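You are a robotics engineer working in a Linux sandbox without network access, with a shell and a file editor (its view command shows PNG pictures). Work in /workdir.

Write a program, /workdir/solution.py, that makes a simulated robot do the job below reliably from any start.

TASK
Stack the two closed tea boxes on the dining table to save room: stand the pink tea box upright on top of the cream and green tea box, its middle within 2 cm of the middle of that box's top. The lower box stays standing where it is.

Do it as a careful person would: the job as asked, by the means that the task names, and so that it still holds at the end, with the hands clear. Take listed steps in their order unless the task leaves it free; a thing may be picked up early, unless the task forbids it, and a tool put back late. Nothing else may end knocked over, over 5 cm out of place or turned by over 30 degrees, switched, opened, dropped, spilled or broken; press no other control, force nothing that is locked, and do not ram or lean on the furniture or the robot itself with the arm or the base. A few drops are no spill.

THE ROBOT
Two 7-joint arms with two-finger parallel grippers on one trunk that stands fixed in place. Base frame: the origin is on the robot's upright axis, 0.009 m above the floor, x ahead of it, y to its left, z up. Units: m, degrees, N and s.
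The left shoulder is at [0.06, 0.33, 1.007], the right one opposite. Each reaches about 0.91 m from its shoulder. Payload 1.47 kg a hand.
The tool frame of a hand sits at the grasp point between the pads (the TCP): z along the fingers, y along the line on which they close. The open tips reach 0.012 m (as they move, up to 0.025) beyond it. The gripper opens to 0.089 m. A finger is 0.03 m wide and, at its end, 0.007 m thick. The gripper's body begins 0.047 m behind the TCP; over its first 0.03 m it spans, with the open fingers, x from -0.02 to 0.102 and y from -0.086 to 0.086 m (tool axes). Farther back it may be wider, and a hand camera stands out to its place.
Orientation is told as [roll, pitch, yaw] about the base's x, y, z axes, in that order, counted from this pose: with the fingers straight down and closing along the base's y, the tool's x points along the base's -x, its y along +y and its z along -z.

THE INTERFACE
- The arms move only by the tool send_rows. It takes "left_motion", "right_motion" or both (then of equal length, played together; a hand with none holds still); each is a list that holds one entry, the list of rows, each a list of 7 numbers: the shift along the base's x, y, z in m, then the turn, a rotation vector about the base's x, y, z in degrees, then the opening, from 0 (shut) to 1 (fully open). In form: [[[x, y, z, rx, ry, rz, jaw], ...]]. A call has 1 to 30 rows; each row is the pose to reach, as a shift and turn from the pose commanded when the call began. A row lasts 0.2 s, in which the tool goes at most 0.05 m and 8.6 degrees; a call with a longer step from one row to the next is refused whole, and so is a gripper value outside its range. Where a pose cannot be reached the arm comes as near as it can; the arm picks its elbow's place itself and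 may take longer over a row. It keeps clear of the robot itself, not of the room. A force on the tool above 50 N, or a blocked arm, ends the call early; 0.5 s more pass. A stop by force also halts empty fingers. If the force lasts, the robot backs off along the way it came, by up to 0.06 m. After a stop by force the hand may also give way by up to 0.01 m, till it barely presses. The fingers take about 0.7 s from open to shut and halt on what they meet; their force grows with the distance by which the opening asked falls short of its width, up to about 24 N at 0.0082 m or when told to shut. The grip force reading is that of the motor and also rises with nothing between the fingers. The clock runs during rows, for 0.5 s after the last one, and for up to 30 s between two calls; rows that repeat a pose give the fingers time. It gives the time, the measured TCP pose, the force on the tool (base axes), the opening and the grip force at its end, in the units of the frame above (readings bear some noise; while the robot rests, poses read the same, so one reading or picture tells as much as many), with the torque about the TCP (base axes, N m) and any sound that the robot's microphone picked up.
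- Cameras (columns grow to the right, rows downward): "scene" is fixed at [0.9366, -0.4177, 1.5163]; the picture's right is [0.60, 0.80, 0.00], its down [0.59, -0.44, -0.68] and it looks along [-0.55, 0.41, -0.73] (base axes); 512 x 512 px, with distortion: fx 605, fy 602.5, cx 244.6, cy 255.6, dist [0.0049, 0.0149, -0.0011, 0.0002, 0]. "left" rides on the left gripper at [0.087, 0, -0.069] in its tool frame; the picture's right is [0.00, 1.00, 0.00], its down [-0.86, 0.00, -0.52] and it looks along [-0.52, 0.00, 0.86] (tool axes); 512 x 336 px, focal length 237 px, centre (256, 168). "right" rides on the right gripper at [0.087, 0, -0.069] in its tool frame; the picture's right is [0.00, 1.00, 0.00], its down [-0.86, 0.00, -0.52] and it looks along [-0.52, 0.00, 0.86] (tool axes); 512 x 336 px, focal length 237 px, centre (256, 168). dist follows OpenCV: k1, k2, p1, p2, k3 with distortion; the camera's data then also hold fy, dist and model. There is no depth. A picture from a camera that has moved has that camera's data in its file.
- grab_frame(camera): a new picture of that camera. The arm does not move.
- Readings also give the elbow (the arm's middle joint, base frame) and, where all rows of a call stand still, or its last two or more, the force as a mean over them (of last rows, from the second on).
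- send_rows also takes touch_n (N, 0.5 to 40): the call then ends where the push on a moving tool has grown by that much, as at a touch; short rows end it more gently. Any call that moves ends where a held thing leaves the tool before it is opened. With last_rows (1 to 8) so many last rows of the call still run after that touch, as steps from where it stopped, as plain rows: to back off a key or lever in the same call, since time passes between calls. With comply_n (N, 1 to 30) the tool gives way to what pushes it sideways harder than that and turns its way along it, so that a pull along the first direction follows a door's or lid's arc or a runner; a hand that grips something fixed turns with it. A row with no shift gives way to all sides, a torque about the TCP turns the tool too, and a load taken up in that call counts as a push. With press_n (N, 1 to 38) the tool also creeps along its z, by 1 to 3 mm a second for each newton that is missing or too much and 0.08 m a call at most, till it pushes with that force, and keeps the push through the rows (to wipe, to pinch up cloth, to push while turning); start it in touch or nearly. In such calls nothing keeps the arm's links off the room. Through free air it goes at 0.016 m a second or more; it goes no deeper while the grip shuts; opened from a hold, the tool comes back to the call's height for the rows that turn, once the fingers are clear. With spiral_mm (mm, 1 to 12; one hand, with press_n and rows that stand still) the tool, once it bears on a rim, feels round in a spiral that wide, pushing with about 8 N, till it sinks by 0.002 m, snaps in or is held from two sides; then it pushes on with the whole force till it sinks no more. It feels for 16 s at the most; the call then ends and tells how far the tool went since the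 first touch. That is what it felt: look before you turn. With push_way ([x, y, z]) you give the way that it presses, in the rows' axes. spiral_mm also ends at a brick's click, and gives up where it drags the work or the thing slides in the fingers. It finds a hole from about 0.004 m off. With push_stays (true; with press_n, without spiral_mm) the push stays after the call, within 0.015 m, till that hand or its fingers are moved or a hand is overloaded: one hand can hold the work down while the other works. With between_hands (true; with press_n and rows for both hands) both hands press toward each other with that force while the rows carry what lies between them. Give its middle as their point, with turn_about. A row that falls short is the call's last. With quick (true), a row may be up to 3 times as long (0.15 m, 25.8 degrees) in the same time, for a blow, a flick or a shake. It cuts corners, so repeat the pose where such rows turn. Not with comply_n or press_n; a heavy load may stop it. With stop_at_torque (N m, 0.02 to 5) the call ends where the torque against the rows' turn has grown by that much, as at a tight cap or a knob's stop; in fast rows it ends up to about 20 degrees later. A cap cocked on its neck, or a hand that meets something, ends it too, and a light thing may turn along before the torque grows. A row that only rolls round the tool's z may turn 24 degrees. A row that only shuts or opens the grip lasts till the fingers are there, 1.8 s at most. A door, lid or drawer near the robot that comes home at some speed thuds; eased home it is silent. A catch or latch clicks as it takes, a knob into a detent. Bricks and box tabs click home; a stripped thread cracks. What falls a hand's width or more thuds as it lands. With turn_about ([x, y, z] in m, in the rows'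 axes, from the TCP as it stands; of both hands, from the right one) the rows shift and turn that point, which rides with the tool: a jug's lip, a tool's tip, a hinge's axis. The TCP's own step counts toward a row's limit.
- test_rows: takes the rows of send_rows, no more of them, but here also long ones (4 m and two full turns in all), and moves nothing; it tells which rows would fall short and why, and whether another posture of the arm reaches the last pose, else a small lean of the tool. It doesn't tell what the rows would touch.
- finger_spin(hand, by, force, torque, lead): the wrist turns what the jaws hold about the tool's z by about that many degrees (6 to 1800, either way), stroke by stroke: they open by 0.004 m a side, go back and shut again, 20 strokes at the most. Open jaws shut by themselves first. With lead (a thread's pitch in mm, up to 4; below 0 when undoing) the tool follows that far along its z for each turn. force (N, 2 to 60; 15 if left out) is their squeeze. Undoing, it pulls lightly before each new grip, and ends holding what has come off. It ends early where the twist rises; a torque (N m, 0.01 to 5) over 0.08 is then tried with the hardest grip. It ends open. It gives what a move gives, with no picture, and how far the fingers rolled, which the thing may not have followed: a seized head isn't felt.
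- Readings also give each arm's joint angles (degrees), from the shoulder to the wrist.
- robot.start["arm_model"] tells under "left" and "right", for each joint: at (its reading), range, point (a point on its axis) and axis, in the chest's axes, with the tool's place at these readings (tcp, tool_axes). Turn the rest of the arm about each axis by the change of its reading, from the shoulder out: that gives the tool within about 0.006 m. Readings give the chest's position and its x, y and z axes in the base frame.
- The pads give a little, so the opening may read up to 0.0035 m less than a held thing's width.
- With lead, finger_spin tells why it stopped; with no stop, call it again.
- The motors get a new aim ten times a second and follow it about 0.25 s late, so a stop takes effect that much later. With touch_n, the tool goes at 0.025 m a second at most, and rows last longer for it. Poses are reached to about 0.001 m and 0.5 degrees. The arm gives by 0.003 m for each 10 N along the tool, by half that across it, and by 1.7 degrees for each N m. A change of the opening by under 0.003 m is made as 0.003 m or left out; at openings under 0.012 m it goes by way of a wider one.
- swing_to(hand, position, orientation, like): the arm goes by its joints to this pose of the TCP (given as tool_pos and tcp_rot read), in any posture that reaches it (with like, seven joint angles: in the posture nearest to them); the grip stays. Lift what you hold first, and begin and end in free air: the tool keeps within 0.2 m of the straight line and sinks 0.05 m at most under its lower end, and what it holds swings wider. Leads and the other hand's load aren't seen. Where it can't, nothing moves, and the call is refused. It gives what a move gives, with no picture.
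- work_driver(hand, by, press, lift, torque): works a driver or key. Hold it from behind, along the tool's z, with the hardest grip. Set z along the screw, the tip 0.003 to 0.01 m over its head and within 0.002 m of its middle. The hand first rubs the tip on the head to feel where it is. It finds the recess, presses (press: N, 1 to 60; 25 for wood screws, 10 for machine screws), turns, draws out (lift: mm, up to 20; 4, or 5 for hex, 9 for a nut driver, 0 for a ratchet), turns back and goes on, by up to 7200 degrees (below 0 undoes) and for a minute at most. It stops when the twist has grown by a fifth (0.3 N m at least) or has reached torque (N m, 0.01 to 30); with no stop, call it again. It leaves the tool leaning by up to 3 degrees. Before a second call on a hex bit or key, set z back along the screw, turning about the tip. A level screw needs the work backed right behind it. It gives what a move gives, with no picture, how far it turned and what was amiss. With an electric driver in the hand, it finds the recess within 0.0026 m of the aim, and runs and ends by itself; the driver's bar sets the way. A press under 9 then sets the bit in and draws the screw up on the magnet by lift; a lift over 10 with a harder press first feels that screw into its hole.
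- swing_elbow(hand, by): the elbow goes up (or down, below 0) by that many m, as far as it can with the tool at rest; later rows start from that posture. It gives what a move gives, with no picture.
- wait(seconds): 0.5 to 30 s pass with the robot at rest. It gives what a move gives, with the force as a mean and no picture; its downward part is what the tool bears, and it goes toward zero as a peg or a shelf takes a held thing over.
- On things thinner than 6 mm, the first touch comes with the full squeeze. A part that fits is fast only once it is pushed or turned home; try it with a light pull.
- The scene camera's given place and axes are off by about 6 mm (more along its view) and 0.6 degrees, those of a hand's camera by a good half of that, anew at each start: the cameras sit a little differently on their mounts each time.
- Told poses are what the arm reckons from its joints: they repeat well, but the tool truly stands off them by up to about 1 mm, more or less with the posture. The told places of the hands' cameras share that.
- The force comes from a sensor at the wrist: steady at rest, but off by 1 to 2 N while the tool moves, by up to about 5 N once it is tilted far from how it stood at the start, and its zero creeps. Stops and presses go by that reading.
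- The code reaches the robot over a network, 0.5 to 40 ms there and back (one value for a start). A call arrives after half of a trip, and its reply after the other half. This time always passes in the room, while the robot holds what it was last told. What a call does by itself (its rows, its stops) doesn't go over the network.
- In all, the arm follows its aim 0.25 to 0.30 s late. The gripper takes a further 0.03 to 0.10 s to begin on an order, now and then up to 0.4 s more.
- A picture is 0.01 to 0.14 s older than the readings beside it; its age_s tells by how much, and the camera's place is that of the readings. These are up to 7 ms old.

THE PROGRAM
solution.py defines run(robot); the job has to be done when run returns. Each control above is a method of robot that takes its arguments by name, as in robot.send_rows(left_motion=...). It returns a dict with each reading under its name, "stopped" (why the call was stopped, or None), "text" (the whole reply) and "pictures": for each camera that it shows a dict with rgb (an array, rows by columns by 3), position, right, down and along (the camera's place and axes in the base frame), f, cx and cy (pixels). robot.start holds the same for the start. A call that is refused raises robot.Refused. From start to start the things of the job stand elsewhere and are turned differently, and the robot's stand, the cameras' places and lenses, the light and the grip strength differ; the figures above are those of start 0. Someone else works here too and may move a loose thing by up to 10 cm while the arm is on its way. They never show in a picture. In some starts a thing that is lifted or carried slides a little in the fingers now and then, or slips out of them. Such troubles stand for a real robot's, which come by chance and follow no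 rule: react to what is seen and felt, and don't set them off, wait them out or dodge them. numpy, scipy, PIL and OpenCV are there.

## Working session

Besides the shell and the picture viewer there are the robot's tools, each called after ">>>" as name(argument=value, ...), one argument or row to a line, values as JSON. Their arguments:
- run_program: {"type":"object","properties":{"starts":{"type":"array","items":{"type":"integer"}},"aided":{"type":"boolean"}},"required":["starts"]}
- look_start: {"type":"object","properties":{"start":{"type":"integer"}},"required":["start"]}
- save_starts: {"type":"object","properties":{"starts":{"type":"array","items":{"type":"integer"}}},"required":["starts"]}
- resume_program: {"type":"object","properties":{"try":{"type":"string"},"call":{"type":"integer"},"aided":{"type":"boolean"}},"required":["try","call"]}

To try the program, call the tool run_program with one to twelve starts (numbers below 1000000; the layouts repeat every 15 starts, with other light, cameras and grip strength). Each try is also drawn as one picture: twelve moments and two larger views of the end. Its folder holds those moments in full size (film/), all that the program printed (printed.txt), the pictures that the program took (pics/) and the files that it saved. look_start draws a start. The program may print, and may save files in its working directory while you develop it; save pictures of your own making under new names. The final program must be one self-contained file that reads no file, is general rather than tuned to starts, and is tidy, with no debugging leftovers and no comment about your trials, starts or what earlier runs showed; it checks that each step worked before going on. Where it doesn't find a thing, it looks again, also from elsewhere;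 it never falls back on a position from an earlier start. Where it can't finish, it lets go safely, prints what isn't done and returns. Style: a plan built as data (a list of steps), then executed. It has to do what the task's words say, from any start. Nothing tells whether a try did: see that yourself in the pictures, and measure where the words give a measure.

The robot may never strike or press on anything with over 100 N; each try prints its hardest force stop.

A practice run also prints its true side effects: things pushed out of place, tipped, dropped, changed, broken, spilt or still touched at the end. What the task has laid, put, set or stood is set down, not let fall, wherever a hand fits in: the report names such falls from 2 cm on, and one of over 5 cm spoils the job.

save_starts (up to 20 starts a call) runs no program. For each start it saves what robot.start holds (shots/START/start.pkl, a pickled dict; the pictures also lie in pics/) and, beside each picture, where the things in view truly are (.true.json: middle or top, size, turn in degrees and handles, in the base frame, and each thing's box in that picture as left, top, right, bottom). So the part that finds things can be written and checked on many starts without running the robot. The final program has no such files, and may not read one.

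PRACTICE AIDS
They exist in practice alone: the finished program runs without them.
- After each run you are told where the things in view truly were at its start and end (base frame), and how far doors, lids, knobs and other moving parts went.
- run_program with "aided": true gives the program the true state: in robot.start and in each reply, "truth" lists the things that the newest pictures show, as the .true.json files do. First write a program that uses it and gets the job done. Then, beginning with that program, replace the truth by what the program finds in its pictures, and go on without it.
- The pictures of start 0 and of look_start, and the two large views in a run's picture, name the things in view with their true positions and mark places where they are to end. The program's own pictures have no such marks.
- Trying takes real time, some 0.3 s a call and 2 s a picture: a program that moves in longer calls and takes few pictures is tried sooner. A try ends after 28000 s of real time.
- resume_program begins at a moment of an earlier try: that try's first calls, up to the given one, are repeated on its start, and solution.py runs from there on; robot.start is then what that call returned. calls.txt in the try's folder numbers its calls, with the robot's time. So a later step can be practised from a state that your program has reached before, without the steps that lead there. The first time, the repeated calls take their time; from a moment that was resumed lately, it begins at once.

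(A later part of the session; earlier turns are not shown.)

```bash
cd /workdir && ls && cat src/a_vision.py
```

```text
build.sh
crops.py
data.py
dbg.py
kin.py
m_left.png
m_right.png
m_scene.png
mont.py
pics
rect.py
res1.pkl
runs
shots
solution.py
src
start0
t1.py
t2.py
t3.py
t4.py
t5.py
t6.py
t7.py
v.png
vis.py
vis0.py
"""Stand the pink tea box upright on top of the cream and green tea box.

The boxes are found by fitting a model of their shape and print to the pictures. The job
itself is the list PLAN at the end of this file. Every step checks its own result; after a
setback the hand lets go safely and the list is begun again with a fresh look.
"""
from collections import namedtuple
from copy import deepcopy
from functools import lru_cache
from itertools import product

import cv2
import numpy as np
from scipy.spatial.transform import Rotation

UP = np.array([0.0, 0.0, 1.0])
HALF = np.array([0.035, 0.0275, 0.055])   # half a tea box's width, depth and height
CORNERS = np.array(list(product((-1, 1), repeat=3))) * HALF
USUAL_TABLE_HEIGHT = 0.74                 # seeds the search; the true height is measured
HANDS = ("left", "right")
CAMERAS = ("scene",) + HANDS


class Setback(Exception):
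    """A step did not have the result that it should have."""


# ---------------------------------------------------------------- geometry

class Pose(namedtuple("Pose", "p R")):
    """A place p and a rotation matrix R."""

    def __matmul__(self, other):
        return Pose(self.p + self.R @ other.p, self.R @ other.R)

    def inverse(self):
        return Pose(-self.R.T @ self.p, self.R.T)

    def shifted(self, by):
        return Pose(self.p + by, self.R)

    def to_world(self, points):
        return self.p + points @ self.R.T

    def to_local(self, points):
        return (points - self.p) @ self.R


def norm(vectors):
    return np.linalg.norm(vectors, axis=-1)


def unit(vector):
    return vector / (norm(vector) + 1e-12)


def ramp(value, zero_at, one_at):
    return np.clip((value - zero_at) / (one_at - zero_at), 0, 1)


def turn_by(rotation_vectors):
    return Rotation.from_rotvec(rotation_vectors).as_matrix()


def yaw_by(degrees):
    return turn_by(np.multiply.outer(np.radians(degrees), UP))


def turn_between(start, end):
    return Rotation.from_matrix(end @ start.T).as_rotvec()


def degrees_between(start, end):
    return np.degrees(np.arccos(np.clip(((start * end).sum() - 1) / 2, -1, 1)))


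def turn_onto(direction, target):
    """The shortest turn that takes one unit vector onto another."""
    axis = np.cross(direction, target)
    return turn_by(unit(axis) * np.arctan2(norm(axis), direction @ target))


def is_near(one, other, metres, degrees):
    return norm(one.p - other.p) < metres and degrees_between(one.R, other.R) < degrees


def stretched(direction, across, along):
    """A matrix that scales differently along a direction and across it."""
    return across * np.eye(3) + (along - across) * np.outer(unit(direction), unit(direction))


def levelled(R):
    """The nearest orientation in which a box lies flat on one of its faces."""
    axis = np.argmax(abs(R[2]))
    return turn_onto(R[:, axis] * np.sign(R[2, axis]), UP) @ R


def settled(R):
    """A box at rest that is nearly level is level."""
    return levelled(R) if degrees_between(R, levelled(R)) < 7 else R


def half_height(R):
    return abs(R[2]) @ HALF


def is_upright(box):
    return box.R[2, 2] > 0.99


def distance_to_box(box, points):
    return norm(np.maximum(abs(box.to_local(points)) - HALF, 0))


UPRIGHT = np.eye(3)
FALLEN = list(turn_by(np.radians([(90, 0, 0), (-90, 0, 0), (0, 90, 0), (0, -90, 0), (180, 0, 0)])))


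# ---------------------------------------------------------------- a box in one picture

# The print of a face as patches: left, right, bottom and top in mm from the face's middle,
# then how dark the patch is and whether it is solid ink.
SIDE_PRINT = [(-28, 28, -55, -37.5, 1, 1), (-17, 17, -33, -16, 0.6, 0),
              (-22, 20, -10, 21.5, 0.25, 0), (-23, 23, 30.5, 38, 0.5, 0),
              (-28, 28, 49.4, 50.7, 1, 0)]
FRONT_PRINT = [(-17, 17, 39, 45.5, 0.4, 0), (-28.5, 28.5, 17.5, 26.5, 0.5, 0),
               (-23, 23, 3, 10, 0.35, 0), (-13, 16, -30, -4, 0.7, 0),
               (-35, 35, -55, -33, 1, 1), (-11, 11, -46, -38, 0.7, 0)]
LID_PRINT = [(-35, 35, -28, -19.3, 1, 1), (-35, 35, 24, 25, 0.8, 0),
             (-30, -11, -1, 5.5, 0.45, 0), (-7.5, 11.5, -1, 5.5, 0.5, 0),
             (15.5, 24, 0, 5, 0.45, 0), (27, 31, -1.5, 4, 0.45, 0)]
PRINT = {
    "pink": (SIDE_PRINT, FRONT_PRINT + [(-35, 35, 50, 55, 1, 1), (-35, 35, -33, -29, 1, 1)],
             LID_PRINT),
    "green": (SIDE_PRINT, FRONT_PRINT + [(-35, -18, -33, -26, 1, 1), (17, 35, -33, -22, 1, 1)],
              LID_PRINT),
}
FACE_AXES = ((1, 2, 1), (0, 2, -1), (0, 1, 1))   # across, upward, sense of across
INK_HUE = {"pink": (16, 0.2), "green": (-118, 0.5)}   # chroma angle and its tolerance (a slope)
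WOOD_HUES = (-42, -12)
EDGES = np.array([(a, (a + 1) % 3, (a + 2) % 3, i, j)
                  for a in range(3) for i in (-1, 1) for j in (-1, 1)])

GRID_STEP = 0.008
GRID = np.dstack(np.meshgrid(np.arange(0.2, 1.1, GRID_STEP), np.arange(-1.2, 1.2, GRID_STEP),
                             [0.0]))
WEAK_MATCH, GOOD_MATCH = 0.5, 0.64
DETAILS = (8, 5, 3)   # mm between the model's points, from coarse to fine

Sighting = namedtuple("Sighting", "view pose score")


@lru_cache(maxsize=None)
def face_samples(kind, cell):
    """For the side, front and lid: points cell mm apart, their darkness and their ink."""
    faces = []
    for normal, ((across, upward, sense), patches) in enumerate(zip(FACE_AXES, PRINT[kind])):
        w, h = HALF[[across, upward]] * 1000 - 2.5
        u, v = np.meshgrid(np.arange(0.125 - w, w, 0.25), np.arange(0.125 - h, h, 0.25))
        sheet = np.dstack([u, v, 0 * u, 0 * u]).astype(np.float32)
        for left, right, bottom, top, dark, solid in patches:
            sheet[(u > left) & (u < right) & (v > bottom) & (v < top), 2:] = dark, solid
        size = round(2 * w / cell), round(2 * h / cell)
        u, v, dark, solid = cv2.resize(sheet, size, interpolation=cv2.INTER_AREA).reshape(-1, 4).T
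        points = np.full((3, len(u)), HALF[normal], np.float32)
        points[across], points[upward] = sense * u / 1000, v / 1000
        faces.append((points, dark.copy(), solid.copy()))
    return faces


@lru_cache(maxsize=None)
def edge_samples(count=14):
    points = np.zeros((3, len(EDGES), count), np.float32)
    for edge, (a, b, c, side_b, side_c) in enumerate(EDGES):
        points[a, edge] = np.linspace(-0.9, 0.9, count) * HALF[a]
        points[b, edge], points[c, edge] = side_b * HALF[b], side_c * HALF[c]
    return points.reshape(3, -1)


def climb(score, guess, shift, turn, rounds=7, tries=56):
    """The best-scoring pose near a guess; the matrices shift and turn say how far off it may be."""
    def poses(steps):
        return guess.p + steps[..., :3] @ shift.T, turn_by(steps[..., 3:] @ turn.T) @ guess.R

    random = np.random.default_rng(0)
    weights = np.log(tries // 4 + 0.5) - np.log(np.arange(1, tries // 4 + 1))
    weights /= weights.sum()
    mean, spread = np.zeros(6), np.eye(6)
    for cell in DETAILS:
        spread = spread + 0.01 * np.eye(6)
        for _ in range(rounds):
            steps = random.standard_normal((tries, 6)) @ np.linalg.cholesky(spread).T
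            steps[0] = 0
            scores = score(*poses(mean + steps), cell) - 0.001 * norm(mean + steps) ** 2
            best = steps[np.argsort(-scores)[:len(weights)]]
            mean = mean + weights @ best
            spread = 0.4 * spread + 0.6 * (best.T * weights) @ best
    return Pose(*poses(mean))


class View:
    """One picture, undistorted and white-balanced, with its camera's told pose."""

    def __init__(self, camera, picture):
        self.camera, self.f = camera, picture["f"]
        self.p = np.array(picture["position"], float)
        self.axes = np.array([picture["right"], picture["down"], picture["along"]], float)
        lens = np.array([[self.f, 0, picture["cx"] - 0.5],
                         [0, picture.get("fy", self.f), picture["cy"] - 0.5], [0, 0, 1]])
        self.projection = lens @ self.axes
        rgb = np.array(picture["rgb"], np.float32)
        self.size = rgb.shape[1::-1]
        if picture.get("dist") is not None:
            maps = cv2.initUndistortRectifyMap(lens, np.array(picture["dist"], float), None, lens,
                                               self.size, cv2.CV_32FC1)
            rgb = cv2.remap(rgb, *maps, cv2.INTER_LINEAR, borderMode=cv2.BORDER_REPLICATE)
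        some = rgb[::3, ::3].reshape(-1, 3)
        peak = some.max(1)
        greys = some[(np.ptp(some, axis=1) < 0.25 * peak) & (peak > 90) & (peak < 250)]
        if len(greys) > 0.15 * len(some):
            white = np.median(greys, 0)
            rgb *= white.mean() / white
        self.rgb = rgb
        r, g, b = cv2.split(cv2.GaussianBlur(rgb, (0, 0), 0.8))
        self.chroma = (r - g + 1j * (b - g)) / (r + g + b + 30)
        self.fingers = self._own_fingers((r + g + b < 200) & (abs(self.chroma) < 0.1))

    def _own_fingers(self, black):
        """The black shapes that reach into a hand camera's picture from below."""
        if self.camera not in HANDS:
            return np.zeros(black.shape, np.uint8)
        black[:int(0.55 * len(black))] = False
        black = cv2.morphologyEx(black.astype(np.uint8), cv2.MORPH_OPEN, np.ones((7, 7)))
        labels = cv2.connectedComponents(black)[1]
        return black * np.isin(labels, labels[-12:])

    def project(self, points):
        rays = (points - self.p) @ self.projection.T
        return rays[..., :2] / np.maximum(rays[..., 2:], 1e-3)

    def depth(self, points):
        return (points - self.p) @ self.axes[2]

    def shows(self, points):
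        pixels = self.project(points)
        return ((pixels > 0) & (pixels < self.size)).all(-1) & (self.depth(points) > 0.03)

    def bare_wood(self, height):
        """Which cells of GRID show the bare table top."""
        hue = np.angle(self.chroma, deg=True)
        wood = (abs(self.chroma) > 0.08) & (hue > WOOD_HUES[0]) & (hue < WOOD_HUES[1])
        pixels = self.project(GRID + height * UP).astype(np.float32)
        return cv2.remap(wood.astype(np.uint8), pixels, None, cv2.INTER_NEAREST)


class Matcher:
    """Fits the model of one box to the pixels of one view that are not hidden."""

    def __init__(self, view, kind, hidden):
        self.view, self.kind = view, kind
        self.clear = 1 - cv2.dilate(hidden, np.ones((5, 5))).astype(np.float32)
        hue, slope = INK_HUE[kind]
        tint = view.chroma * np.complex64(np.exp(-1j * np.radians(hue)))
        aside = np.maximum(abs(tint.imag) - slope * np.maximum(tint.real, 0), 0)
        self.foreign = ramp(np.hypot(aside, np.minimum(tint.real, 0)), 0.035, 0.075)
        self.ink = ramp(tint.real, 0.08, 0.15) * (1 - self.foreign)
        self.levels = {}

    def _maps(self, blur):
        """The picture's tones and its edge directions, blurred by about so many pixels."""
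        sigma = 2 ** (np.clip(round(2 * np.log2(blur)), -1, 7) / 2)
        if sigma not in self.levels:
            smooth = cv2.GaussianBlur(np.log(self.view.rgb + 25), (0, 0), max(sigma, 0.9))
            gx, gy = (cv2.Scharr(smooth, cv2.CV_32F, *way, scale=0.078 * np.hypot(sigma, 1))
                      for way in ((1, 0), (0, 1)))
            third = np.full(3, 1 / 3, np.float32)
            xx, yy, xy = gx * gx @ third, gy * gy @ third, gx * gy @ third
            strength = np.sqrt(xx + yy)
            scale = 1 / ((strength + 0.02) * (strength + 0.25))
            tones = np.dstack([self.view.rgb @ third / 255, self.ink, self.foreign, self.clear])
            self.levels[sigma] = (cv2.GaussianBlur(tones, (0, 0), sigma),
                                  np.dstack([(xx - yy) * scale, 2 * xy * scale, self.clear]))
        return self.levels[sigma]

    def _sample(self, image, places, turns, points):
        projection = self.view.projection
        rays = (projection @ turns).astype(np.float32) @ points
        rays += ((places - self.view.p) @ projection.T).astype(np.float32)[:, :, None]
        depth = np.maximum(rays[:, 2], 1e-3)
        u, v = rays[:, 0] / depth, rays[:, 1] / depth
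        return cv2.split(cv2.remap(image, u, v, cv2.INTER_LINEAR)), u, v

    def _print_match(self, tones, places, turns, eyes, cell):
        """How well the faces' print and colours agree, and what share of them is in view."""
        whole = seen = pattern = ink_seen = ink_due = 1e-9
        for normal, (points, dark, solid) in enumerate(face_samples(self.kind, cell)):
            flip = np.ones((len(places), 1, 3))
            flip[:, 0, [normal, FACE_AXES[normal][0]]] = np.where(eyes[:, [normal]] < 0, -1, 1)
            (light, ink, foreign, clear), _, _ = self._sample(tones, places, turns * flip, points)
            to_eye = abs(eyes) - np.eye(3)[normal] * HALF
            area = np.maximum(to_eye[:, normal], 0) / norm(to_eye) ** 3 / HALF[normal] / len(dark)
            weight = clear * clear * clear
            count, lit = weight.sum(1) + 1e-3, weight * light
            mean_light, mean_dark = lit.sum(1) / count, weight @ dark / count
            var_light = abs((lit * light).sum(1) / count - mean_light ** 2)
            var_dark = abs(weight @ dark ** 2 / count - mean_dark ** 2)
            correlation = (mean_light * mean_dark - lit @ dark / count) / np.sqrt(
                (var_light + (0.04 * mean_light) ** 2 + 1e-6) * (var_dark + 0.002))
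            printed = (eyes[:, normal] > 0) | (normal < 2)
            whole = whole + area * len(dark)
            seen = seen + area * count
            pattern = pattern + area * (0.45 * count * np.where(printed, correlation, 0.5)
                                        - 0.5 * (weight * foreign).sum(1))
            ink_seen = ink_seen + area * printed * (weight * ink @ solid)
            ink_due = ink_due + area * printed * (weight @ solid)
        return pattern / seen + 0.2 * ink_seen / (ink_due + 0.01 * whole), seen / whole

    def _outline_match(self, directions, places, turns, eyes):
        """How well the box's visible edges lie along edges of the picture."""
        channels, u, v = self._sample(directions, places, turns, edge_samples())
        cos, sin, clear, pixels = (a.reshape(len(places), len(EDGES), -1)
                                   for a in (*channels, u + 1j * v))
        line = pixels[..., -1:] - pixels[..., :1]
        across = -(line / (abs(line) + 1e-6)) ** 2
        faces_shown = sum(eyes[:, EDGES[:, k]] * EDGES[:, k + 2] > HALF[EDGES[:, k]] for k in (1, 2))
        weight = np.array([0, 1, 0.4])[faces_shown][..., None] * abs(line) * clear
        agreement = np.maximum(cos * across.real + sin * across.imag, -0.1)
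        return (agreement * weight).sum((1, 2)) / (weight.sum((1, 2)) + 1e-6)

    def score(self, places, turns, cell):
        """The match of many poses at once, at a detail of cell mm."""
        view = self.view
        tones, directions = self._maps(0.00035 * cell * view.f / norm(places.mean(0) - view.p))
        eyes = np.einsum("nij,ni->nj", turns, view.p - places)
        pattern, share = self._print_match(tones, places, turns, eyes, cell)
        outline = self._outline_match(directions, places, turns, eyes)
        return (pattern + 0.55 * outline) * ramp(share, 0.1, 0.4)

    def refine(self, guess, shift, turn):
        return self.sighting(climb(self.score, guess, shift, turn))

    def sighting(self, pose):
        return Sighting(self.view, pose, self.score(pose.p[None], pose.R[None], DETAILS[-1])[0])

    def _worth_trying(self, places):
        """The places at which the picture has roughly the box's colours."""
        view = self.view
        places = places[view.shows(places)]
        pixels, scale = view.project(places), view.f / view.depth(places)[:, None]
        tinted = ramp(abs(view.chroma), 0.02, 0.05) * (1 - self.foreign) * self.clear
        sums = cv2.integral(np.dstack([tinted, self.foreign]))

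        def mean_within(metres):
            (a, b), (c, d) = (np.clip(pixels + way * metres * scale, 0, view.size).astype(int).T
                              for way in (-1, 1))
            total = sums[d, c] - sums[d, a] - sums[b, c] + sums[b, a]
            return total / np.maximum((c - a) * (d - b), 1)[:, None]

        return places[(mean_within(0.04)[:, 0] > 0.12) & (mean_within(0.02)[:, 1] < 0.4)]

    def search(self, spots, rests, keep=4):
        """The best few poses of a box that rests on one of the spots in one of these ways."""
        seeds = []
        for rest in rests:
            places = self._worth_trying(spots + half_height(rest) * UP)
            turns = yaw_by(np.arange(0, 360, 20)) @ rest
            for first in range(0, len(places), 40):
                some = places[first:first + 40]
                scores = self.score(np.repeat(some, len(turns), 0),
                                    np.tile(turns, (len(some), 1, 1)), 10).reshape(len(some), -1)
                seeds += [(row.max(), Pose(p, turns[row.argmax()])) for row, p in zip(scores, some)]
        distinct = []
        for _, pose in sorted(seeds, key=lambda seed: -seed[0]):
            if len(distinct) < keep and not any(is_near(pose, o, 0.025, 30) for o in distinct):
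                distinct.append(pose)
        return [self.refine(pose, stretched(pose.p - self.view.p, 0.005, 0.012), resting_play(pose))
                for pose in distinct]


def resting_play(box):
    """How far a resting box may be turned from a guess: a fallen one may also lean."""
    lean = 0 if is_upright(box) else 0.1
    return np.diag([lean, lean, 0.12])


# ---------------------------------------------------------------- the boxes in all pictures

class Fusion:
    """A Kalman filter over the two boxes' places and the cameras' mounting errors."""

    SLOTS = {"pink": slice(0, 3), "green": slice(3, 6),
             "scene": slice(6, 12), "left": slice(12, 18), "right": slice(18, 24)}

    def __init__(self):
        scene, hand = [0.006, 0.006, 0.009] + [0.011] * 3, [0.003] * 3 + [0.006] * 3
        self.state = np.zeros(24)
        self.covariance = np.diag(np.square([1.0] * 6 + scene + hand + hand))

    def place(self, kind):
        return self.state[self.SLOTS[kind]].copy()

    def _mount_effect(self, view, point):
        effect = np.zeros((3, len(self.state)))
        effect[:, self.SLOTS[view.camera]] = np.vstack(
            [view.axes, np.cross(view.axes, point - view.p)]).T
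        return effect

    def seeming_shift(self, view, point):
        """By how much a point seems displaced in a view, and the covariance of that."""
        effect = self._mount_effect(view, point)
        return effect @ self.state, effect @ self.covariance @ effect.T

    def forget(self, kind, near):
        slot = self.SLOTS[kind]
        self.state[slot] = near
        self.covariance[slot] = self.covariance[:, slot] = 0
        self.covariance[slot, slot] = 0.05 ** 2 * np.eye(3)

    def absorb(self, kind, sighting):
        """Take a sighting in, unless it is at odds with what is known."""
        view, place = sighting.view, sighting.pose.p
        effect = self._mount_effect(view, place)
        effect[:, self.SLOTS[kind]] = np.eye(3)
        distance = norm(place - view.p)
        noise = (1 + 2 * ramp(sighting.score, 0.7, WEAK_MATCH)) * stretched(
            place - view.p, 0.001 + 0.001 * distance, 0.001 + 0.015 * distance)
        surprise = place - effect @ self.state
        weight = np.linalg.inv(effect @ self.covariance @ effect.T + noise @ noise)
        if surprise @ weight @ surprise > 20:
            return False
        gain = self.covariance @ effect.T @ weight
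        self.state += gain @ surprise
        self.covariance -= gain @ effect @ self.covariance
        return True


def support(sightings):
    return sum(sighting.score - 0.4 for sighting in sightings)


def convincing(sightings):
    return support(sightings) > GOOD_MATCH - 0.4


def sharpness(sighting):
    view = sighting.view
    return (sighting.score - 0.4) ** 2 * view.f / norm(sighting.pose.p - view.p)


class Scene:
    """What is known of the table and the two boxes."""

    def __init__(self):
        self.fusion = Fusion()
        self.boxes = {}
        self.turns_seen = {}
        self.table_height = USUAL_TABLE_HEIGHT
        self.views, self.robot_balls = [], np.zeros((0, 4))

    def see(self, views, robot_balls):
        self.views, self.robot_balls = views, robot_balls

    def bare_table(self):
        wood = np.max([view.bare_wood(self.table_height) for view in self.views], axis=0)
        return cv2.medianBlur(wood, 5)

    def _matcher(self, view, kind, guess=None):
        """A matcher that leaves out what the robot and the other box hide."""
        hidden = view.fingers.copy()
        for ball in self.robot_balls:
            middle, radius = ball[:3], ball[3]
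            if view.depth(middle) < 0.16:
                continue
            if guess is not None:
                sight_line = np.linspace(middle, middle + 0.3 * unit(view.p - middle), 30)
                if distance_to_box(guess, sight_line[1:]).min() < 0.3 * radius:
                    continue
            middle = middle + self.fusion.seeming_shift(view, middle)[0]
            cv2.circle(hidden, view.project(middle).astype(int).tolist(),
                       int(radius * view.f / view.depth(middle)), 1, -1)
        for name, box in self.boxes.items():
            if name != kind and guess is not None and norm(box.p - view.p) < norm(guess.p - view.p):
                corners = box.to_world(CORNERS) + self.fusion.seeming_shift(view, box.p)[0]
                if view.depth(corners).min() > 0.01:
                    outline = cv2.convexHull(view.project(corners).round().astype(np.int32))
                    cv2.fillConvexPoly(hidden, outline, 1)
        return Matcher(view, kind, hidden)

    def _fit_near(self, view, kind, guess, shift, turn):
        """The sighting of a box near a guess, as a list of one or none."""
        if not view.shows(guess.to_world(CORNERS)).any():
            return []
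        offset, doubt = self.fusion.seeming_shift(view, guess.p)
        shift = np.linalg.cholesky(doubt + shift ** 2 * np.eye(3))
        sighting = self._matcher(view, kind, guess).refine(guess.shifted(offset), shift, turn)
        return [sighting] if sighting.score > WEAK_MATCH else []

    def _search(self, kind, rests):
        """The sightings anywhere on the table that agree best with each other."""
        spots = GRID[cv2.dilate(self.bare_table(), np.ones((19, 19))) > 0] + self.table_height * UP
        if kind == "pink" and "green" in self.boxes:
            under_green = norm((spots - self.boxes["green"].p)[:, :2]) < 0.04
            spots = np.vstack([spots, spots[under_green] + 2 * HALF * UP])
        found = [s for view in self.views for s in self._matcher(view, kind).search(spots, rests)
                 if s.score > WEAK_MATCH
                 and norm(spots + half_height(s.pose.R) * UP - s.pose.p).min() < 0.04]
        found.sort(key=lambda sighting: sighting.score)
        groups = [list({other.view: other for other in found + [one]
                        if norm(other.pose.p - one.pose.p) < 0.045
                        and abs(np.diag(other.pose.R.T @ one.pose.R)).min() > 0.95}.values())
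                  for one in found]
        return max(groups, key=support, default=[])

    def _update(self, kind, sightings):
        """Believe what most sightings agree on: the box stands as before, or at a new place."""
        trials = []
        for anchor in [None] * (kind in self.turns_seen) + sightings:
            fusion = deepcopy(self.fusion)
            if anchor:
                fusion.forget(kind, anchor.pose.p)
            order = sorted(sightings, key=lambda s: (s is not anchor, -sharpness(s)))
            agreed = [sighting for sighting in order if fusion.absorb(kind, sighting)]
            if agreed:
                trials.append((support(agreed) + (0 if anchor else 0.15), anchor, fusion, agreed))
        _, moved, self.fusion, agreed = max(trials, key=lambda trial: trial[0])
        seen = [(s.pose.R, sharpness(s)) for s in agreed] + ([] if moved else self.turns_seen[kind])
        sharpest = max(agreed, key=sharpness).pose.R
        self.turns_seen[kind] = [(R, weight) for R, weight in seen if degrees_between(R, sharpest) < 5]
        turns, weights = zip(*self.turns_seen[kind])
        turn = Rotation.from_matrix(np.array(turns)).mean(weights).as_matrix()
        self.boxes[kind] = Pose(self.fusion.place(kind), settled(turn))
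        if kind == "green":
            self.table_height = self.boxes[kind].p[2] - HALF[2]

    def locate(self, kind):
        """Find a resting box in the newest views: where it last was, or else anywhere."""
        found = []
        if kind in self.boxes:
            guess = Pose(self.boxes[kind].p, settled(self.boxes[kind].R))
            for view in self.views:
                found += self._fit_near(view, kind, guess, 0.005, resting_play(guess))
        for rests in [[UPRIGHT], FALLEN] if kind == "pink" else [[UPRIGHT]]:
            if not any(sighting.score > GOOD_MATCH + 0.04 for sighting in found):
                found = max(found, self._search(kind, rests), key=support)
        if convincing(found):
            self._update(kind, found)
        return convincing(found)

    def locate_held(self, guess, pinch_axis):
        """Find the pink box in the fingers, where it may have slid or swivelled.

        One pose is fitted to all views at once, since each shows only a part of the box.
        """
        cameras = [(self._matcher(view, "pink", guess), self.fusion.seeming_shift(view, guess.p)[0])
                   for view in self.views]

        def joint_score(places, turns, cell):
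            return sum(matcher.score(places + offset, turns, cell) for matcher, offset in cameras)

        fits = []
        for slide, swivel in ((0.004, 0.06), (0.012, 0.25)):
            pose = climb(joint_score, guess, stretched(pinch_axis, slide, 0.001),
                         stretched(pinch_axis, 0.005, swivel))
            sightings = [matcher.sighting(pose.shifted(offset)) for matcher, offset in cameras]
            fits.append((support(sightings), pose, [s for s in sightings if s.score > WEAK_MATCH]))
        _, pose, sightings = max(fits, key=lambda fit: fit[0])
        self.turns_seen.pop("pink", None)
        if convincing(sightings):
            self.boxes["pink"] = pose
        return convincing(sightings)
```

```bash
cd /workdir && cat src/b_motion.py
```

```text
# ---------------------------------------------------------------- the arms

FINGERS_DOWN = np.diag([-1.0, 1.0, -1.0])
FULL_OPENING = 0.089
CAMERA_PLACE, CAMERA_AXIS = np.array([0.087, 0, -0.069]), unit(np.array([-0.52, 0, 0.86]))
FINGER_BALLS = 16


@lru_cache(maxsize=None)
def hand_balls(opening):
    """The hand as balls (x, y, z, radius) in its tool frame, the fingers first."""
    fingers = [(x, side * (opening / 2 + radius), z, radius)
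               for side in (-1, 1) for x in (-0.009, 0.009)
               for z, radius in ((0.014, 0.006), (0, 0.007), (-0.016, 0.009), (-0.034, 0.012))]
    knuckles = [(0, y, -0.067, 0.02) for y in np.linspace(-0.066, 0.066, 7)]
    camera = [(x, 0, -0.072, 0.026) for x in (0.03, 0.055, 0.078)]
    body = [(0, y, z, 0.042) for y in (-0.025, 0.025) for z in (-0.105, -0.14)]
    wrist = [(0, 0, z, 0.05) for z in (-0.18, -0.22, -0.26)]
    return np.array(fingers + knuckles + camera + body + wrist)


class Kinematics:
    """One arm's joints, from the model that the robot tells."""

    def __init__(self, start, side):
        model = start["arm_model"][side]
        chest = Pose(np.array(start["chest position"]), np.array(start["chest axes"]).T)
        self.at = np.radians(model["at"])
        self.limits = np.radians(np.array(model["range"]) + (6, -6)).T
        self.points = chest.to_world(np.array(model["point"]))
        self.axes = np.array([unit(chest.R @ axis) for axis in model["axis"]])
        self.tool = chest @ Pose(np.array(model["tcp"]), np.array(model["tool_axes"]).T)
        self.shoulder, elbow, wrist = self.points[[1, 3, 5]]
        self.length = norm(elbow - self.shoulder) + norm(wrist - elbow)
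        wrist = self.tool.to_local(wrist)
        self.wrist_aside, self.wrist_behind = norm(wrist[:2]), -wrist[2]

    def spare_reach(self, pose):
        shoulder = pose.to_local(self.shoulder)
        return self.length - np.hypot(norm(shoulder[:2]) - self.wrist_aside,
                                      shoulder[2] + self.wrist_behind)

    def forward(self, joints):
        """The tool's pose, and each joint's place and axis."""
        link, points, axes = Pose(np.zeros(3), np.eye(3)), [], []
        turns = turn_by(self.axes * (joints - self.at)[:, None])
        for point, axis, turn in zip(self.points, self.axes, turns):
            points.append(link.to_world(point))
            axes.append(link.R @ axis)
            link = link @ Pose(point - turn @ point, turn)
        return link @ self.tool, np.array(points), np.array(axes)

    def solve(self, goal, joints):
        for _ in range(60):
            pose, points, axes = self.forward(joints)
            error = np.r_[goal.p - pose.p, 0.3 * turn_between(pose.R, goal.R)]
            if norm(error) < 0.001:
                return joints
            jacobian = np.hstack([np.cross(axes, pose.p - points), 0.3 * axes]).T
            step = jacobian.T @ np.linalg.solve(jacobian @ jacobian.T + 4e-4 * np.eye(6), error)
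            joints = np.clip(joints + step * min(1, 0.3 / abs(step).max()), *self.limits)
        return None

    def posture(self, poses):
        """Elbow-up joint angles for the first pose, from which the others follow; or None."""
        way = poses[0].p - self.shoulder
        joints = np.radians([0, 25, 0, 110, 0, 60, 0])
        joints[0] = np.arctan2(way[1], way[0]) * self.axes[0, 2]
        pose, _, axes = self.forward(joints)
        aimed = turn_onto(poses[0].R[:, 2], pose.R[:, 2]) @ poses[0].R
        joints[6] = np.clip(turn_between(pose.R, aimed) @ axes[6], -2.6, 2.6)
        postures = []
        for pose in poses:
            joints = self.solve(pose, joints)
            if joints is None:
                return None
            postures.append(joints)
        return postures[0]


class Arm:
    """One arm's controls. Both arms share the newest readings."""

    def __init__(self, robot, side, readings):
        self.robot, self.side, self.readings = robot, side, readings
        self.kinematics = Kinematics(robot.start, side)
        self.opening = FULL_OPENING

    def reading(self, name):
        return np.array(self.readings[f"{self.side}_{name}"])

    @property
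    def pose(self):
        turn = Rotation.from_euler("xyz", self.reading("tcp_rot"), degrees=True)
        return Pose(self.reading("tool_pos"), turn.as_matrix() @ FINGERS_DOWN)

    def balls(self):
        """The hand and the forearm as balls in the base frame."""
        hand = hand_balls(self.opening)
        joints = self.kinematics.forward(np.radians(self.reading("joint angles")))[1]
        forearm = np.linspace(joints[3], joints[5], 8)
        return np.vstack([np.column_stack([self.pose.to_world(hand[:, :3]), hand[:, 3]]),
                          np.column_stack([forearm, np.full(len(forearm), 0.045)])])

    def _row(self, shift, turn):
        return [*shift.tolist(), *np.degrees(turn).tolist(), float(self.opening / FULL_OPENING)]

    def _send(self, rows, **options):
        reply = self.robot.send_rows(**{f"{self.side}_motion": [rows]}, **options)
        self.readings.update(reply)
        return not reply["stopped"]

    def move(self, goal, step=0.04, **options):
        """Go straight to a pose, by step m a row; True if nothing stopped the hand short of it."""
        for _ in range(4):
            shift, turn = goal.p - self.pose.p, turn_between(self.pose.R, goal.R)
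            count = int(max(norm(shift) / step, np.degrees(norm(turn)) / 7)) + 1
            rows = [self._row(shift * k / count, turn * k / count) for k in range(1, count + 1)]
            if not self._send(rows[:30], **options):
                return False
            if count <= 30:
                break
        return is_near(self.pose, goal, 0.005, 2.5)

    def set_opening(self, opening):
        self.opening = opening
        self._send([self._row(np.zeros(3), np.zeros(3))] * 2)

    def wait(self, seconds):
        self.readings.update(self.robot.wait(seconds=seconds))

    def can_follow(self, poses):
        here = self.pose
        rows = [self._row(pose.p - here.p, turn_between(here.R, pose.R)) for pose in poses]
        return "would fall short" not in self.robot.test_rows(**{f"{self.side}_motion": [rows]})["text"]

    def swing(self, goal, onward=()):
        """Go to a pose by the joints, into a posture that suits the poses onward."""
        posture = self.kinematics.posture([goal, *onward])
        if posture is None:
            return False
        angles = Rotation.from_matrix(goal.R @ FINGERS_DOWN).as_euler("xyz", degrees=True)
        try:
            self.readings.update(self.robot.swing_to(
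                hand=self.side, position=goal.p.tolist(), orientation=angles.tolist(),
                like=np.degrees(posture).tolist()))
        except self.robot.Refused:
            return self.can_follow([goal]) and self.move(goal)
        return is_near(self.pose, goal, 0.01, 4)


# ---------------------------------------------------------------- grasps

HEADROOM = 0.04    # under the carried box, over the green one
SQUEEZE = 0.007    # by so much the fingers are asked to go under the carton's width

Grasp = namedtuple("Grasp", "tool width cost")   # tool: the hand's pose in the box's frame
Choice = namedtuple("Choice", "arm grasp goal")  # goal: where the box is to be set down


def all_grasps():
    """Pinches near the lid: across either width, from over the lid round to from the side."""
    for axis, sense, lean in product((1, 0), (1, -1), range(-100, 101, 10)):
        y = sense * np.eye(3)[axis]
        sin, cos = np.sin(np.radians(lean)), np.cos(np.radians(lean))
        z = sin * np.cross(UP, y) - cos * UP
        pinch = (HALF[2] - 0.027) * UP
        stand_off = max(0.009, ((pinch - CORNERS) @ z).max() - 0.035)
        cost = (0.9 if axis == 0 else 0) + ((lean - 25) / 50) ** 2 * (1 if lean > 0 else 0.3) + (lean <= 0) * 0.5
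        tool = Pose(pinch - stand_off * z, np.column_stack([np.cross(y, z), y, z]))
        yield Grasp(tool, 2 * HALF[axis], cost)


GRASPS = list(all_grasps())


def lowest_point(tool):
    balls = hand_balls(FULL_OPENING)
    return (tool.to_world(balls[:, :3])[:, 2] - balls[:, 3]).min()


def drawn_back(tool, rise):
    """A pose on the way out of a grasp: upward and a little backward."""
    return tool.shifted(rise * UP - min(0.3 * rise, 0.03) * tool.R[:, 2] * (1, 1, 0))


class Planner:
    """Chooses hand, grasp and resting pose so that all is within reach and clear of things."""

    def __init__(self, scene, arms):
        self.scene, self.arms = scene, arms
        self.blocked = []

    def strain(self, arm, tool):
        """How awkward it is to open the hand at this pose; infinite where it can't be."""
        spare = min(arm.kinematics.spare_reach(tool.shifted(rise * UP)) for rise in (0, HEADROOM))
        if not 0.006 < spare < 0.42:
            return np.inf
        balls = hand_balls(FULL_OPENING)
        points, radii = tool.to_world(balls[:, :3]), balls[:, 3]
        heights = points[:, 2] - radii - self.scene.table_height
        body_height = heights[FINGER_BALLS:].min()
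        gap = (distance_to_box(self.scene.boxes["green"], points) - radii).min()
        if heights.min() < 0.006 or body_height < 0.025 or gap < 0.004:
            return np.inf
        to_shoulder = tool.to_local(arm.kinematics.shoulder)
        twist = abs(np.degrees(np.arctan2(to_shoulder[1], -to_shoulder[0])))
        failures = sum(side == arm.side and is_near(tool, pose, 0.03, 15) for side, pose in self.blocked)
        return (2 * ramp(spare, 0.07, 0) ** 2 + 3 * ramp(gap, 0.025, 0) + ramp(twist, 90, 180)
                + 2 * ramp(body_height, 0.1, 0.02) + 2 * failures)

    def over(self, tool, goal):
        """The tool's pose with the box lifted from its goal to carrying height."""
        lowest = max(self.scene.table_height + 2 * HALF[2], goal.p[2] - half_height(goal.R))
        return tool.shifted((lowest + HEADROOM + HALF[2] - goal.p[2]) * UP)

    def hover(self, tool):
        """A pose above a grasp, high enough to swing to and from."""
        tops = [box.p[2] + half_height(box.R) for box in self.scene.boxes.values()]
        return drawn_back(tool, max(0, max(tops) + 0.075 - lowest_point(tool)))

    def stacked_poses(self):
        """Poses on the green box with their costs: flush edges are preferred."""
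        green = self.scene.boxes["green"]
        return [(0 if yaw % 180 == 0 else 0.4, Pose(green.p + 2 * HALF * UP, yaw_by(yaw) @ green.R))
                for yaw in range(0, 360, 15)]

    def free_spots(self):
        """Places on the table, some way apart, with bare wood all round."""
        room = cv2.distanceTransform(self.scene.bare_table(), cv2.DIST_L2, 5) * GRID_STEP
        spots = GRID[::5, ::5][room[::5, ::5] > 0.07] + self.scene.table_height * UP
        return spots[norm((spots - self.scene.boxes["green"].p)[:, :2]) > 0.13]

    def table_poses(self, spots, box):
        """Poses on the table with their costs: upright, or else resting as the box does."""
        rests = [(0, UPRIGHT)] + ([] if is_upright(box) else [(1, levelled(box.R))])
        return [(cost + 3 * norm((spot - box.p)[:2]),
                 Pose(spot + half_height(rest) * UP, yaw_by(yaw) @ rest))
                for spot in spots for cost, rest in rests for yaw in range(0, 360, 30)]

    def ranked_goals(self, arm, grasp, goals, start):
        """The goals at which this grasp can let go, with their costs, the easiest first."""
        costs = [(cost + self.strain(arm, goal @ grasp.tool) + degrees_between(start.R, goal.R) / 200,
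                  goal) for cost, goal in goals]
        return sorted((c for c in costs if c[0] < np.inf), key=lambda c: c[0])

    def has_posture(self, arm, grasp, box):
        tool = box @ grasp.tool
        return arm.kinematics.posture([self.over(tool, box), tool]) is not None

    def best_goal(self, arm, grasp, goals):
        ranked = self.ranked_goals(arm, grasp, goals, self.scene.boxes["pink"])
        return next((goal for _, goal in ranked if self.has_posture(arm, grasp, goal)), None)

    def choices(self, start, goals):
        """The ways to take the box from a pose to one of the goals, the easiest first."""
        ways = []
        for arm, grasp in product(self.arms, GRASPS):
            taking = grasp.cost + self.strain(arm, start @ grasp.tool)
            if taking < np.inf:
                ways += [(taking + cost, Choice(arm, grasp, goal))
                         for cost, goal in self.ranked_goals(arm, grasp, goals, start)[:4]]
        for _, (arm, grasp, goal) in sorted(ways, key=lambda way: way[0])[:120]:
            if self.has_posture(arm, grasp, start) and self.has_posture(arm, grasp, goal):
                yield Choice(arm, grasp, goal)

    def straight_to_stack(self, start):
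        return next(self.choices(start, self.stacked_poses()), None)

    def by_way_of_table(self, start):
        """A move to another pose on the table, from which a new grasp does reach the stack."""
        spots = sorted(self.free_spots(), key=lambda spot: spot[0])[:3]
        spots.append(np.r_[start.p[:2], self.scene.table_height])
        green, tried = self.scene.boxes["green"], []
        spots = [spot for spot in spots if norm((spot - green.p)[:2]) > 0.12]
        for choice in self.choices(start, self.table_poses(spots, start)):
            if len(tried) < 15 and not any(choice.goal is goal for goal in tried):
                tried.append(choice.goal)
                if self.straight_to_stack(choice.goal):
                    return choice
        return None


def looking_at(place, target):
    """A tool pose at a place, whose camera shows the target clear of the fingers."""
    way = unit(target - place - FINGERS_DOWN @ CAMERA_PLACE)
    bearing = np.degrees(np.arctan2(way[1], way[0]))
    level = yaw_by(bearing) @ FINGERS_DOWN
    return Pose(place, turn_onto(level @ CAMERA_AXIS, unit(way + 0.1 * UP)) @ level)


# ---------------------------------------------------------------- the job

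class Job:
    """The steps of the job and what they share."""

    def __init__(self, robot):
        self.robot = robot
        readings = dict(robot.start)
        self.arms = [Arm(robot, side, readings) for side in HANDS]
        self.scene = Scene()
        self.planner = Planner(self.scene, self.arms)
        self.arm = self.grasp = self.goal = self.taken_from = None
        self.stacking = self.holding = False

    @property
    def pink(self):
        return self.scene.boxes["pink"]

    @property
    def green(self):
        return self.scene.boxes["green"]

    @property
    def free_arm(self):
        return next(arm for arm in self.arms if arm is not self.arm)

    # Looking

    def take_pictures(self, cameras=CAMERAS):
        views = [View(camera, self.robot.grab_frame(camera=camera)["pictures"][camera])
                 for camera in cameras]
        self.scene.see(views, np.vstack([arm.balls() for arm in self.arms]))

    def other_viewpoints(self):
        """Move a free hand to one new viewpoint after another, and yield at each."""
        table = GRID[self.scene.bare_table() > 0]
        if not len(table):
            table = GRID[norm(GRID) > 0.6]
        target = table[np.argsort(norm(table))[:1500]].mean(0) + self.scene.table_height * UP
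        for aside, forward, height in ((0, 0.3, 1.2), (0.12, 0.38, 1.12), (-0.08, 0.3, 1.1)):
            for arm in [self.free_arm] if self.holding else self.arms:
                x, y, _ = arm.kinematics.shoulder
                place = np.array([x + forward, y + aside * np.sign(y), height])
                self.withdraw(arm)
                if arm.swing(looking_at(place, target)):
                    yield

    def find(self, kind):
        """Locate a resting box in the newest pictures, or failing that from elsewhere."""
        if self.scene.locate(kind):
            return
        for _ in self.other_viewpoints():
            self.take_pictures()
            if self.scene.locate(kind):
                return
        raise Setback(f"the {kind} box is not to be seen")

    def look_at_table(self):
        self.take_pictures()
        self.find("green")
        self.find("pink")

    def grip_holds(self):
        return (abs(self.arm.reading("gripper_width") - self.grasp.width) < 0.008
                and self.arm.reading("gripper_width") > self.arm.opening + 0.001)

    def check_grip(self):
        if not self.grip_holds():
            raise Setback("the pink box is not in the fingers")

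    def look_while_holding(self):
        """See how the pink box now sits in the fingers and where the green one stands."""
        self.check_grip()
        self.take_pictures()
        tool = self.arm.pose
        if not self.scene.locate_held(tool @ self.grasp.tool.inverse(), tool.R[:, 1]):
            raise Setback("the pink box is not to be seen in the fingers")
        self.grasp = self.grasp._replace(tool=self.pink.inverse() @ tool)
        self.find("green")

    def stack_error(self):
        """From the middle of the green box's top to the middle of the pink box's foot."""
        return self.pink.to_world(-HALF * UP) - self.green.to_world(HALF * UP)

    def is_stacked(self):
        error = self.stack_error()
        return is_upright(self.pink) and norm(error[:2]) < 0.013 and abs(error[2]) < 0.015

    # Moving

    def withdraw(self, arm):
        """Raise an open hand into free air."""
        if self.scene.boxes:
            goal = self.planner.hover(arm.pose)
            while arm.kinematics.spare_reach(goal) < 0.01:
                goal = goal.shifted(0.005 * unit(arm.kinematics.shoulder - goal.p))
            if goal.p[2] > arm.pose.p[2] + 0.01:
                arm.move(goal, step=0.02)

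    def feel_down(self, gap):
        """Lower the held box, thought to be gap m up, until it bears on something."""
        start = self.arm.pose
        bottom, last_stop = start.shifted(-(gap + 0.015) * UP), np.inf
        for _ in range(6):
            if self.arm.move(bottom, step=0.002, touch_n=2.5) or not self.grip_holds():
                return False
            height = self.arm.pose.p[2]
            if last_stop - height < 0.003 or abs(start.p[2] - gap - height) < 0.004:
                return True
            last_stop = height
        return False

    def carry_to(self, goal):
        """Take the held box to carrying height over a goal."""
        tool = goal @ self.grasp.tool
        above = self.planner.over(tool, goal)
        if self.arm.can_follow([above, tool]):
            arrived = self.arm.move(above, step=0.025)
        else:
            arrived = (self.arm.move(drawn_back(self.arm.pose, 0.06), step=0.025)
                       and self.arm.swing(drawn_back(above, 0.06), [above, tool])
                       and self.arm.move(above, step=0.025))
        self.check_grip()
        return arrived

    def goal_on_green(self):
        """The planned goal where the green box now stands, or another yaw if need be."""
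        same = Pose(self.green.p + 2 * HALF * UP, self.goal.R)
        if is_near(same, self.goal, 0.01, 1) and self.planner.strain(self.arm, same @ self.grasp.tool) < np.inf:
            return same
        goal = self.planner.best_goal(self.arm, self.grasp, self.planner.stacked_poses())
        if goal is None:
            raise Setback("the green box can't be reached with this grasp")
        return goal

    # Steps

    def find_boxes(self):
        self.look_at_table()

    def choose_grasp(self):
        choice = self.planner.straight_to_stack(self.pink)
        self.stacking = choice is not None
        choice = choice or self.planner.by_way_of_table(self.pink)
        if choice is None:
            raise Setback("no grasp reaches both boxes")
        self.arm, self.grasp, self.goal = choice

    def post_watcher(self):
        """Put the free hand out of the way, where its camera shows both boxes from the side."""
        watcher = self.free_arm
        side = np.sign(watcher.kinematics.shoulder[1])
        busy = [self.arm.kinematics.shoulder, self.arm.pose.p, self.pink.p, self.goal.p]
        busy += [(box @ self.grasp.tool).to_world(-0.2 * UP) for box in (self.pink, self.goal)]
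        y = side * min(max(side * place[1] for place in busy) + 0.32, 0.6)
        place = np.array([0.35, y, self.scene.table_height + 0.37])
        post = looking_at(place, (self.pink.p + 2 * self.green.p) / 3 + HALF * UP)
        if not is_near(watcher.pose, post, 0.06, 15):
            self.withdraw(watcher)
            if not watcher.swing(post):
                watcher.move(Pose(place, watcher.pose.R))
        if side * (y - watcher.pose.p[1]) > 0.12:
            raise Setback("the free hand is still in the way")

    def hover_over_pink(self):
        tool = self.pink @ self.grasp.tool
        onward = [tool, self.planner.over(tool, self.pink)]
        if not (self.arm.swing(self.planner.hover(tool), onward) and self.arm.can_follow(onward)):
            self.planner.blocked.append((self.arm.side, tool))
            raise Setback("the arm does not get to the chosen grasp")

    def look_closely(self):
        pink, green = self.pink, self.green
        self.look_at_table()
        if not (is_near(pink, self.pink, 0.02, 8) and is_near(green, self.green, 0.02, 180.1)):
            raise Setback("a box is not where it was seen before")

    def reach_round_pink(self):
        tool = self.pink @ self.grasp.tool
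        rise = self.scene.table_height + 2 * HALF[2] + 0.015 - lowest_point(tool)
        if not (self.arm.move(drawn_back(tool, max(rise, 0.06)), step=0.025)
                and self.arm.move(tool, step=0.005, touch_n=4)):
            self.planner.blocked.append((self.arm.side, tool))
            raise Setback("the hand was stopped on its way down")
        expected = self.pink
        self.take_pictures()
        if not (self.scene.locate("pink") and is_near(expected, self.pink, 0.01, 6)):
            raise Setback("the pink box is not between the fingers")
        if not is_near(expected, self.pink, 0.002, 1.5):
            self.arm.move(self.pink @ self.grasp.tool, step=0.004, touch_n=4)

    def grip(self):
        self.taken_from, self.holding = self.pink, True
        self.arm.set_opening(self.grasp.width + 0.006)
        self.arm.set_opening(self.grasp.width - SQUEEZE)
        self.check_grip()

    def lift(self):
        lifted = self.arm.move(self.planner.over(self.arm.pose, self.pink), step=0.02)
        self.look_while_holding()
        if not lifted:
            raise Setback("the hand did not get up to carrying height")
        short = self.green.p[2] + HALF[2] + HEADROOM - (self.pink.p[2] - half_height(self.pink.R))
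        if short > 0.01:
            self.arm.move(drawn_back(self.arm.pose, short), step=0.02)
            self.check_grip()

    def carry(self):
        """Bring the box over its goal, and correct until the pictures show it there."""
        for _ in range(6):
            if self.stacking:
                self.goal = self.goal_on_green()
            if not self.carry_to(self.goal):
                self.planner.blocked.append((self.arm.side, self.goal @ self.grasp.tool))
                raise Setback("the hand did not get over the goal")
            self.look_while_holding()
            error = self.stack_error() if self.stacking else self.pink.p - self.goal.p
            if norm(error[:2]) < 0.006 and degrees_between(self.pink.R, self.goal.R) < 4:
                return
        raise Setback("the pink box does not stay over its goal")

    def set_down(self):
        for _ in range(4):
            if self.stacking:
                self.goal = Pose(self.green.p + 2 * HALF * UP, self.goal.R)
            near = (self.goal @ self.grasp.tool).shifted(0.012 * UP)
            self.arm.move(near, step=0.004, touch_n=3)
            bears = self.feel_down(self.arm.pose.p[2] - near.p[2] + 0.012)
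            self.look_while_holding()
            error = self.stack_error() if self.stacking else self.pink.p - self.goal.p
            if (bears and norm(error[:2]) < 0.008 and abs(error[2]) < 0.01
                    and degrees_between(self.pink.R, levelled(self.pink.R)) < 6):
                return
            self.arm.move(self.arm.pose.shifted((HEADROOM - min(error[2], 0)) * UP), step=0.015)
            self.carry()
        raise Setback("the pink box does not come to rest at its goal")

    def let_go(self):
        self.arm.set_opening(self.grasp.width + 0.006)
        self.arm.set_opening(FULL_OPENING)
        self.holding = False
        self.withdraw(self.arm)
        if distance_to_box(self.pink, self.arm.pose.p) < 0.04:
            raise Setback("the hand is not clear of the pink box")

    def check_stack(self):
        self.arm.wait(1.0)
        self.look_at_table()
        if not self.is_stacked():
            raise Setback("the pink box does not stand on the middle of the green one")

    # After a setback

    def put_back(self):
        """Set the held box down on the table: where it was taken, or on another free spot."""
        held = self.arm.pose @ self.grasp.tool.inverse()
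        if held.p[2] < self.green.p[2] + 2 * HALF[2] + HEADROOM / 2:
            self.arm.move(self.planner.over(self.arm.pose, held), step=0.02)
        goals = self.planner.table_poses(self.planner.free_spots(), self.taken_from)
        if norm((self.taken_from.p - self.green.p)[:2]) > 0.1:
            goals.append((0, self.taken_from))
        goal = self.planner.best_goal(self.arm, self.grasp, goals)
        if goal and self.carry_to(goal):
            self.arm.move((goal @ self.grasp.tool).shifted(0.02 * UP), step=0.005, touch_n=3)
        held = self.arm.pose @ self.grasp.tool.inverse()
        self.feel_down(held.p[2] - half_height(held.R) - self.scene.table_height)

    def let_go_safely(self):
        if self.holding:
            if self.grip_holds():
                attempt(Step("put the pink box back on the table", Job.put_back), self)
            self.arm.set_opening(FULL_OPENING)
            self.holding = False
        if self.arm:
            self.withdraw(self.arm)


Step = namedtuple("Step", "name action")

SURVEY = Step("find both tea boxes", Job.find_boxes)
PLAN = [
    Step("choose hand and grasp", Job.choose_grasp),
    Step("post the free hand to watch", Job.post_watcher),
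    Step("hover over the pink box", Job.hover_over_pink),
    Step("look at both boxes from near by", Job.look_closely),
    Step("reach round the pink box", Job.reach_round_pink),
    Step("grip the pink box", Job.grip),
    Step("lift the pink box", Job.lift),
    Step("carry the pink box over its goal", Job.carry),
    Step("set the pink box down", Job.set_down),
    Step("let go and clear the hand", Job.let_go),
    Step("check the stack", Job.check_stack),
]
RECOVERY = Step("let go safely", Job.let_go_safely)
ROUNDS = 8


def attempt(step, job):
    try:
        step.action(job)
    except (Setback, job.robot.Refused) as trouble:
        print(f"Could not {step.name}: {trouble}.")
        return False
    return True


def run(robot):
    job = Job(robot)
    for _ in range(ROUNDS):
        if attempt(SURVEY, job) and (job.is_stacked() or all(attempt(step, job) for step in PLAN)):
            print(f"Done: the pink box stands on the green one, "
                  f"{1000 * norm(job.stack_error()[:2]):.0f} mm from the middle of its top.")
            return
        attempt(RECOVERY, job)
    print("Not done: the pink tea box does not stand on the middle of the cream and green one.")
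```

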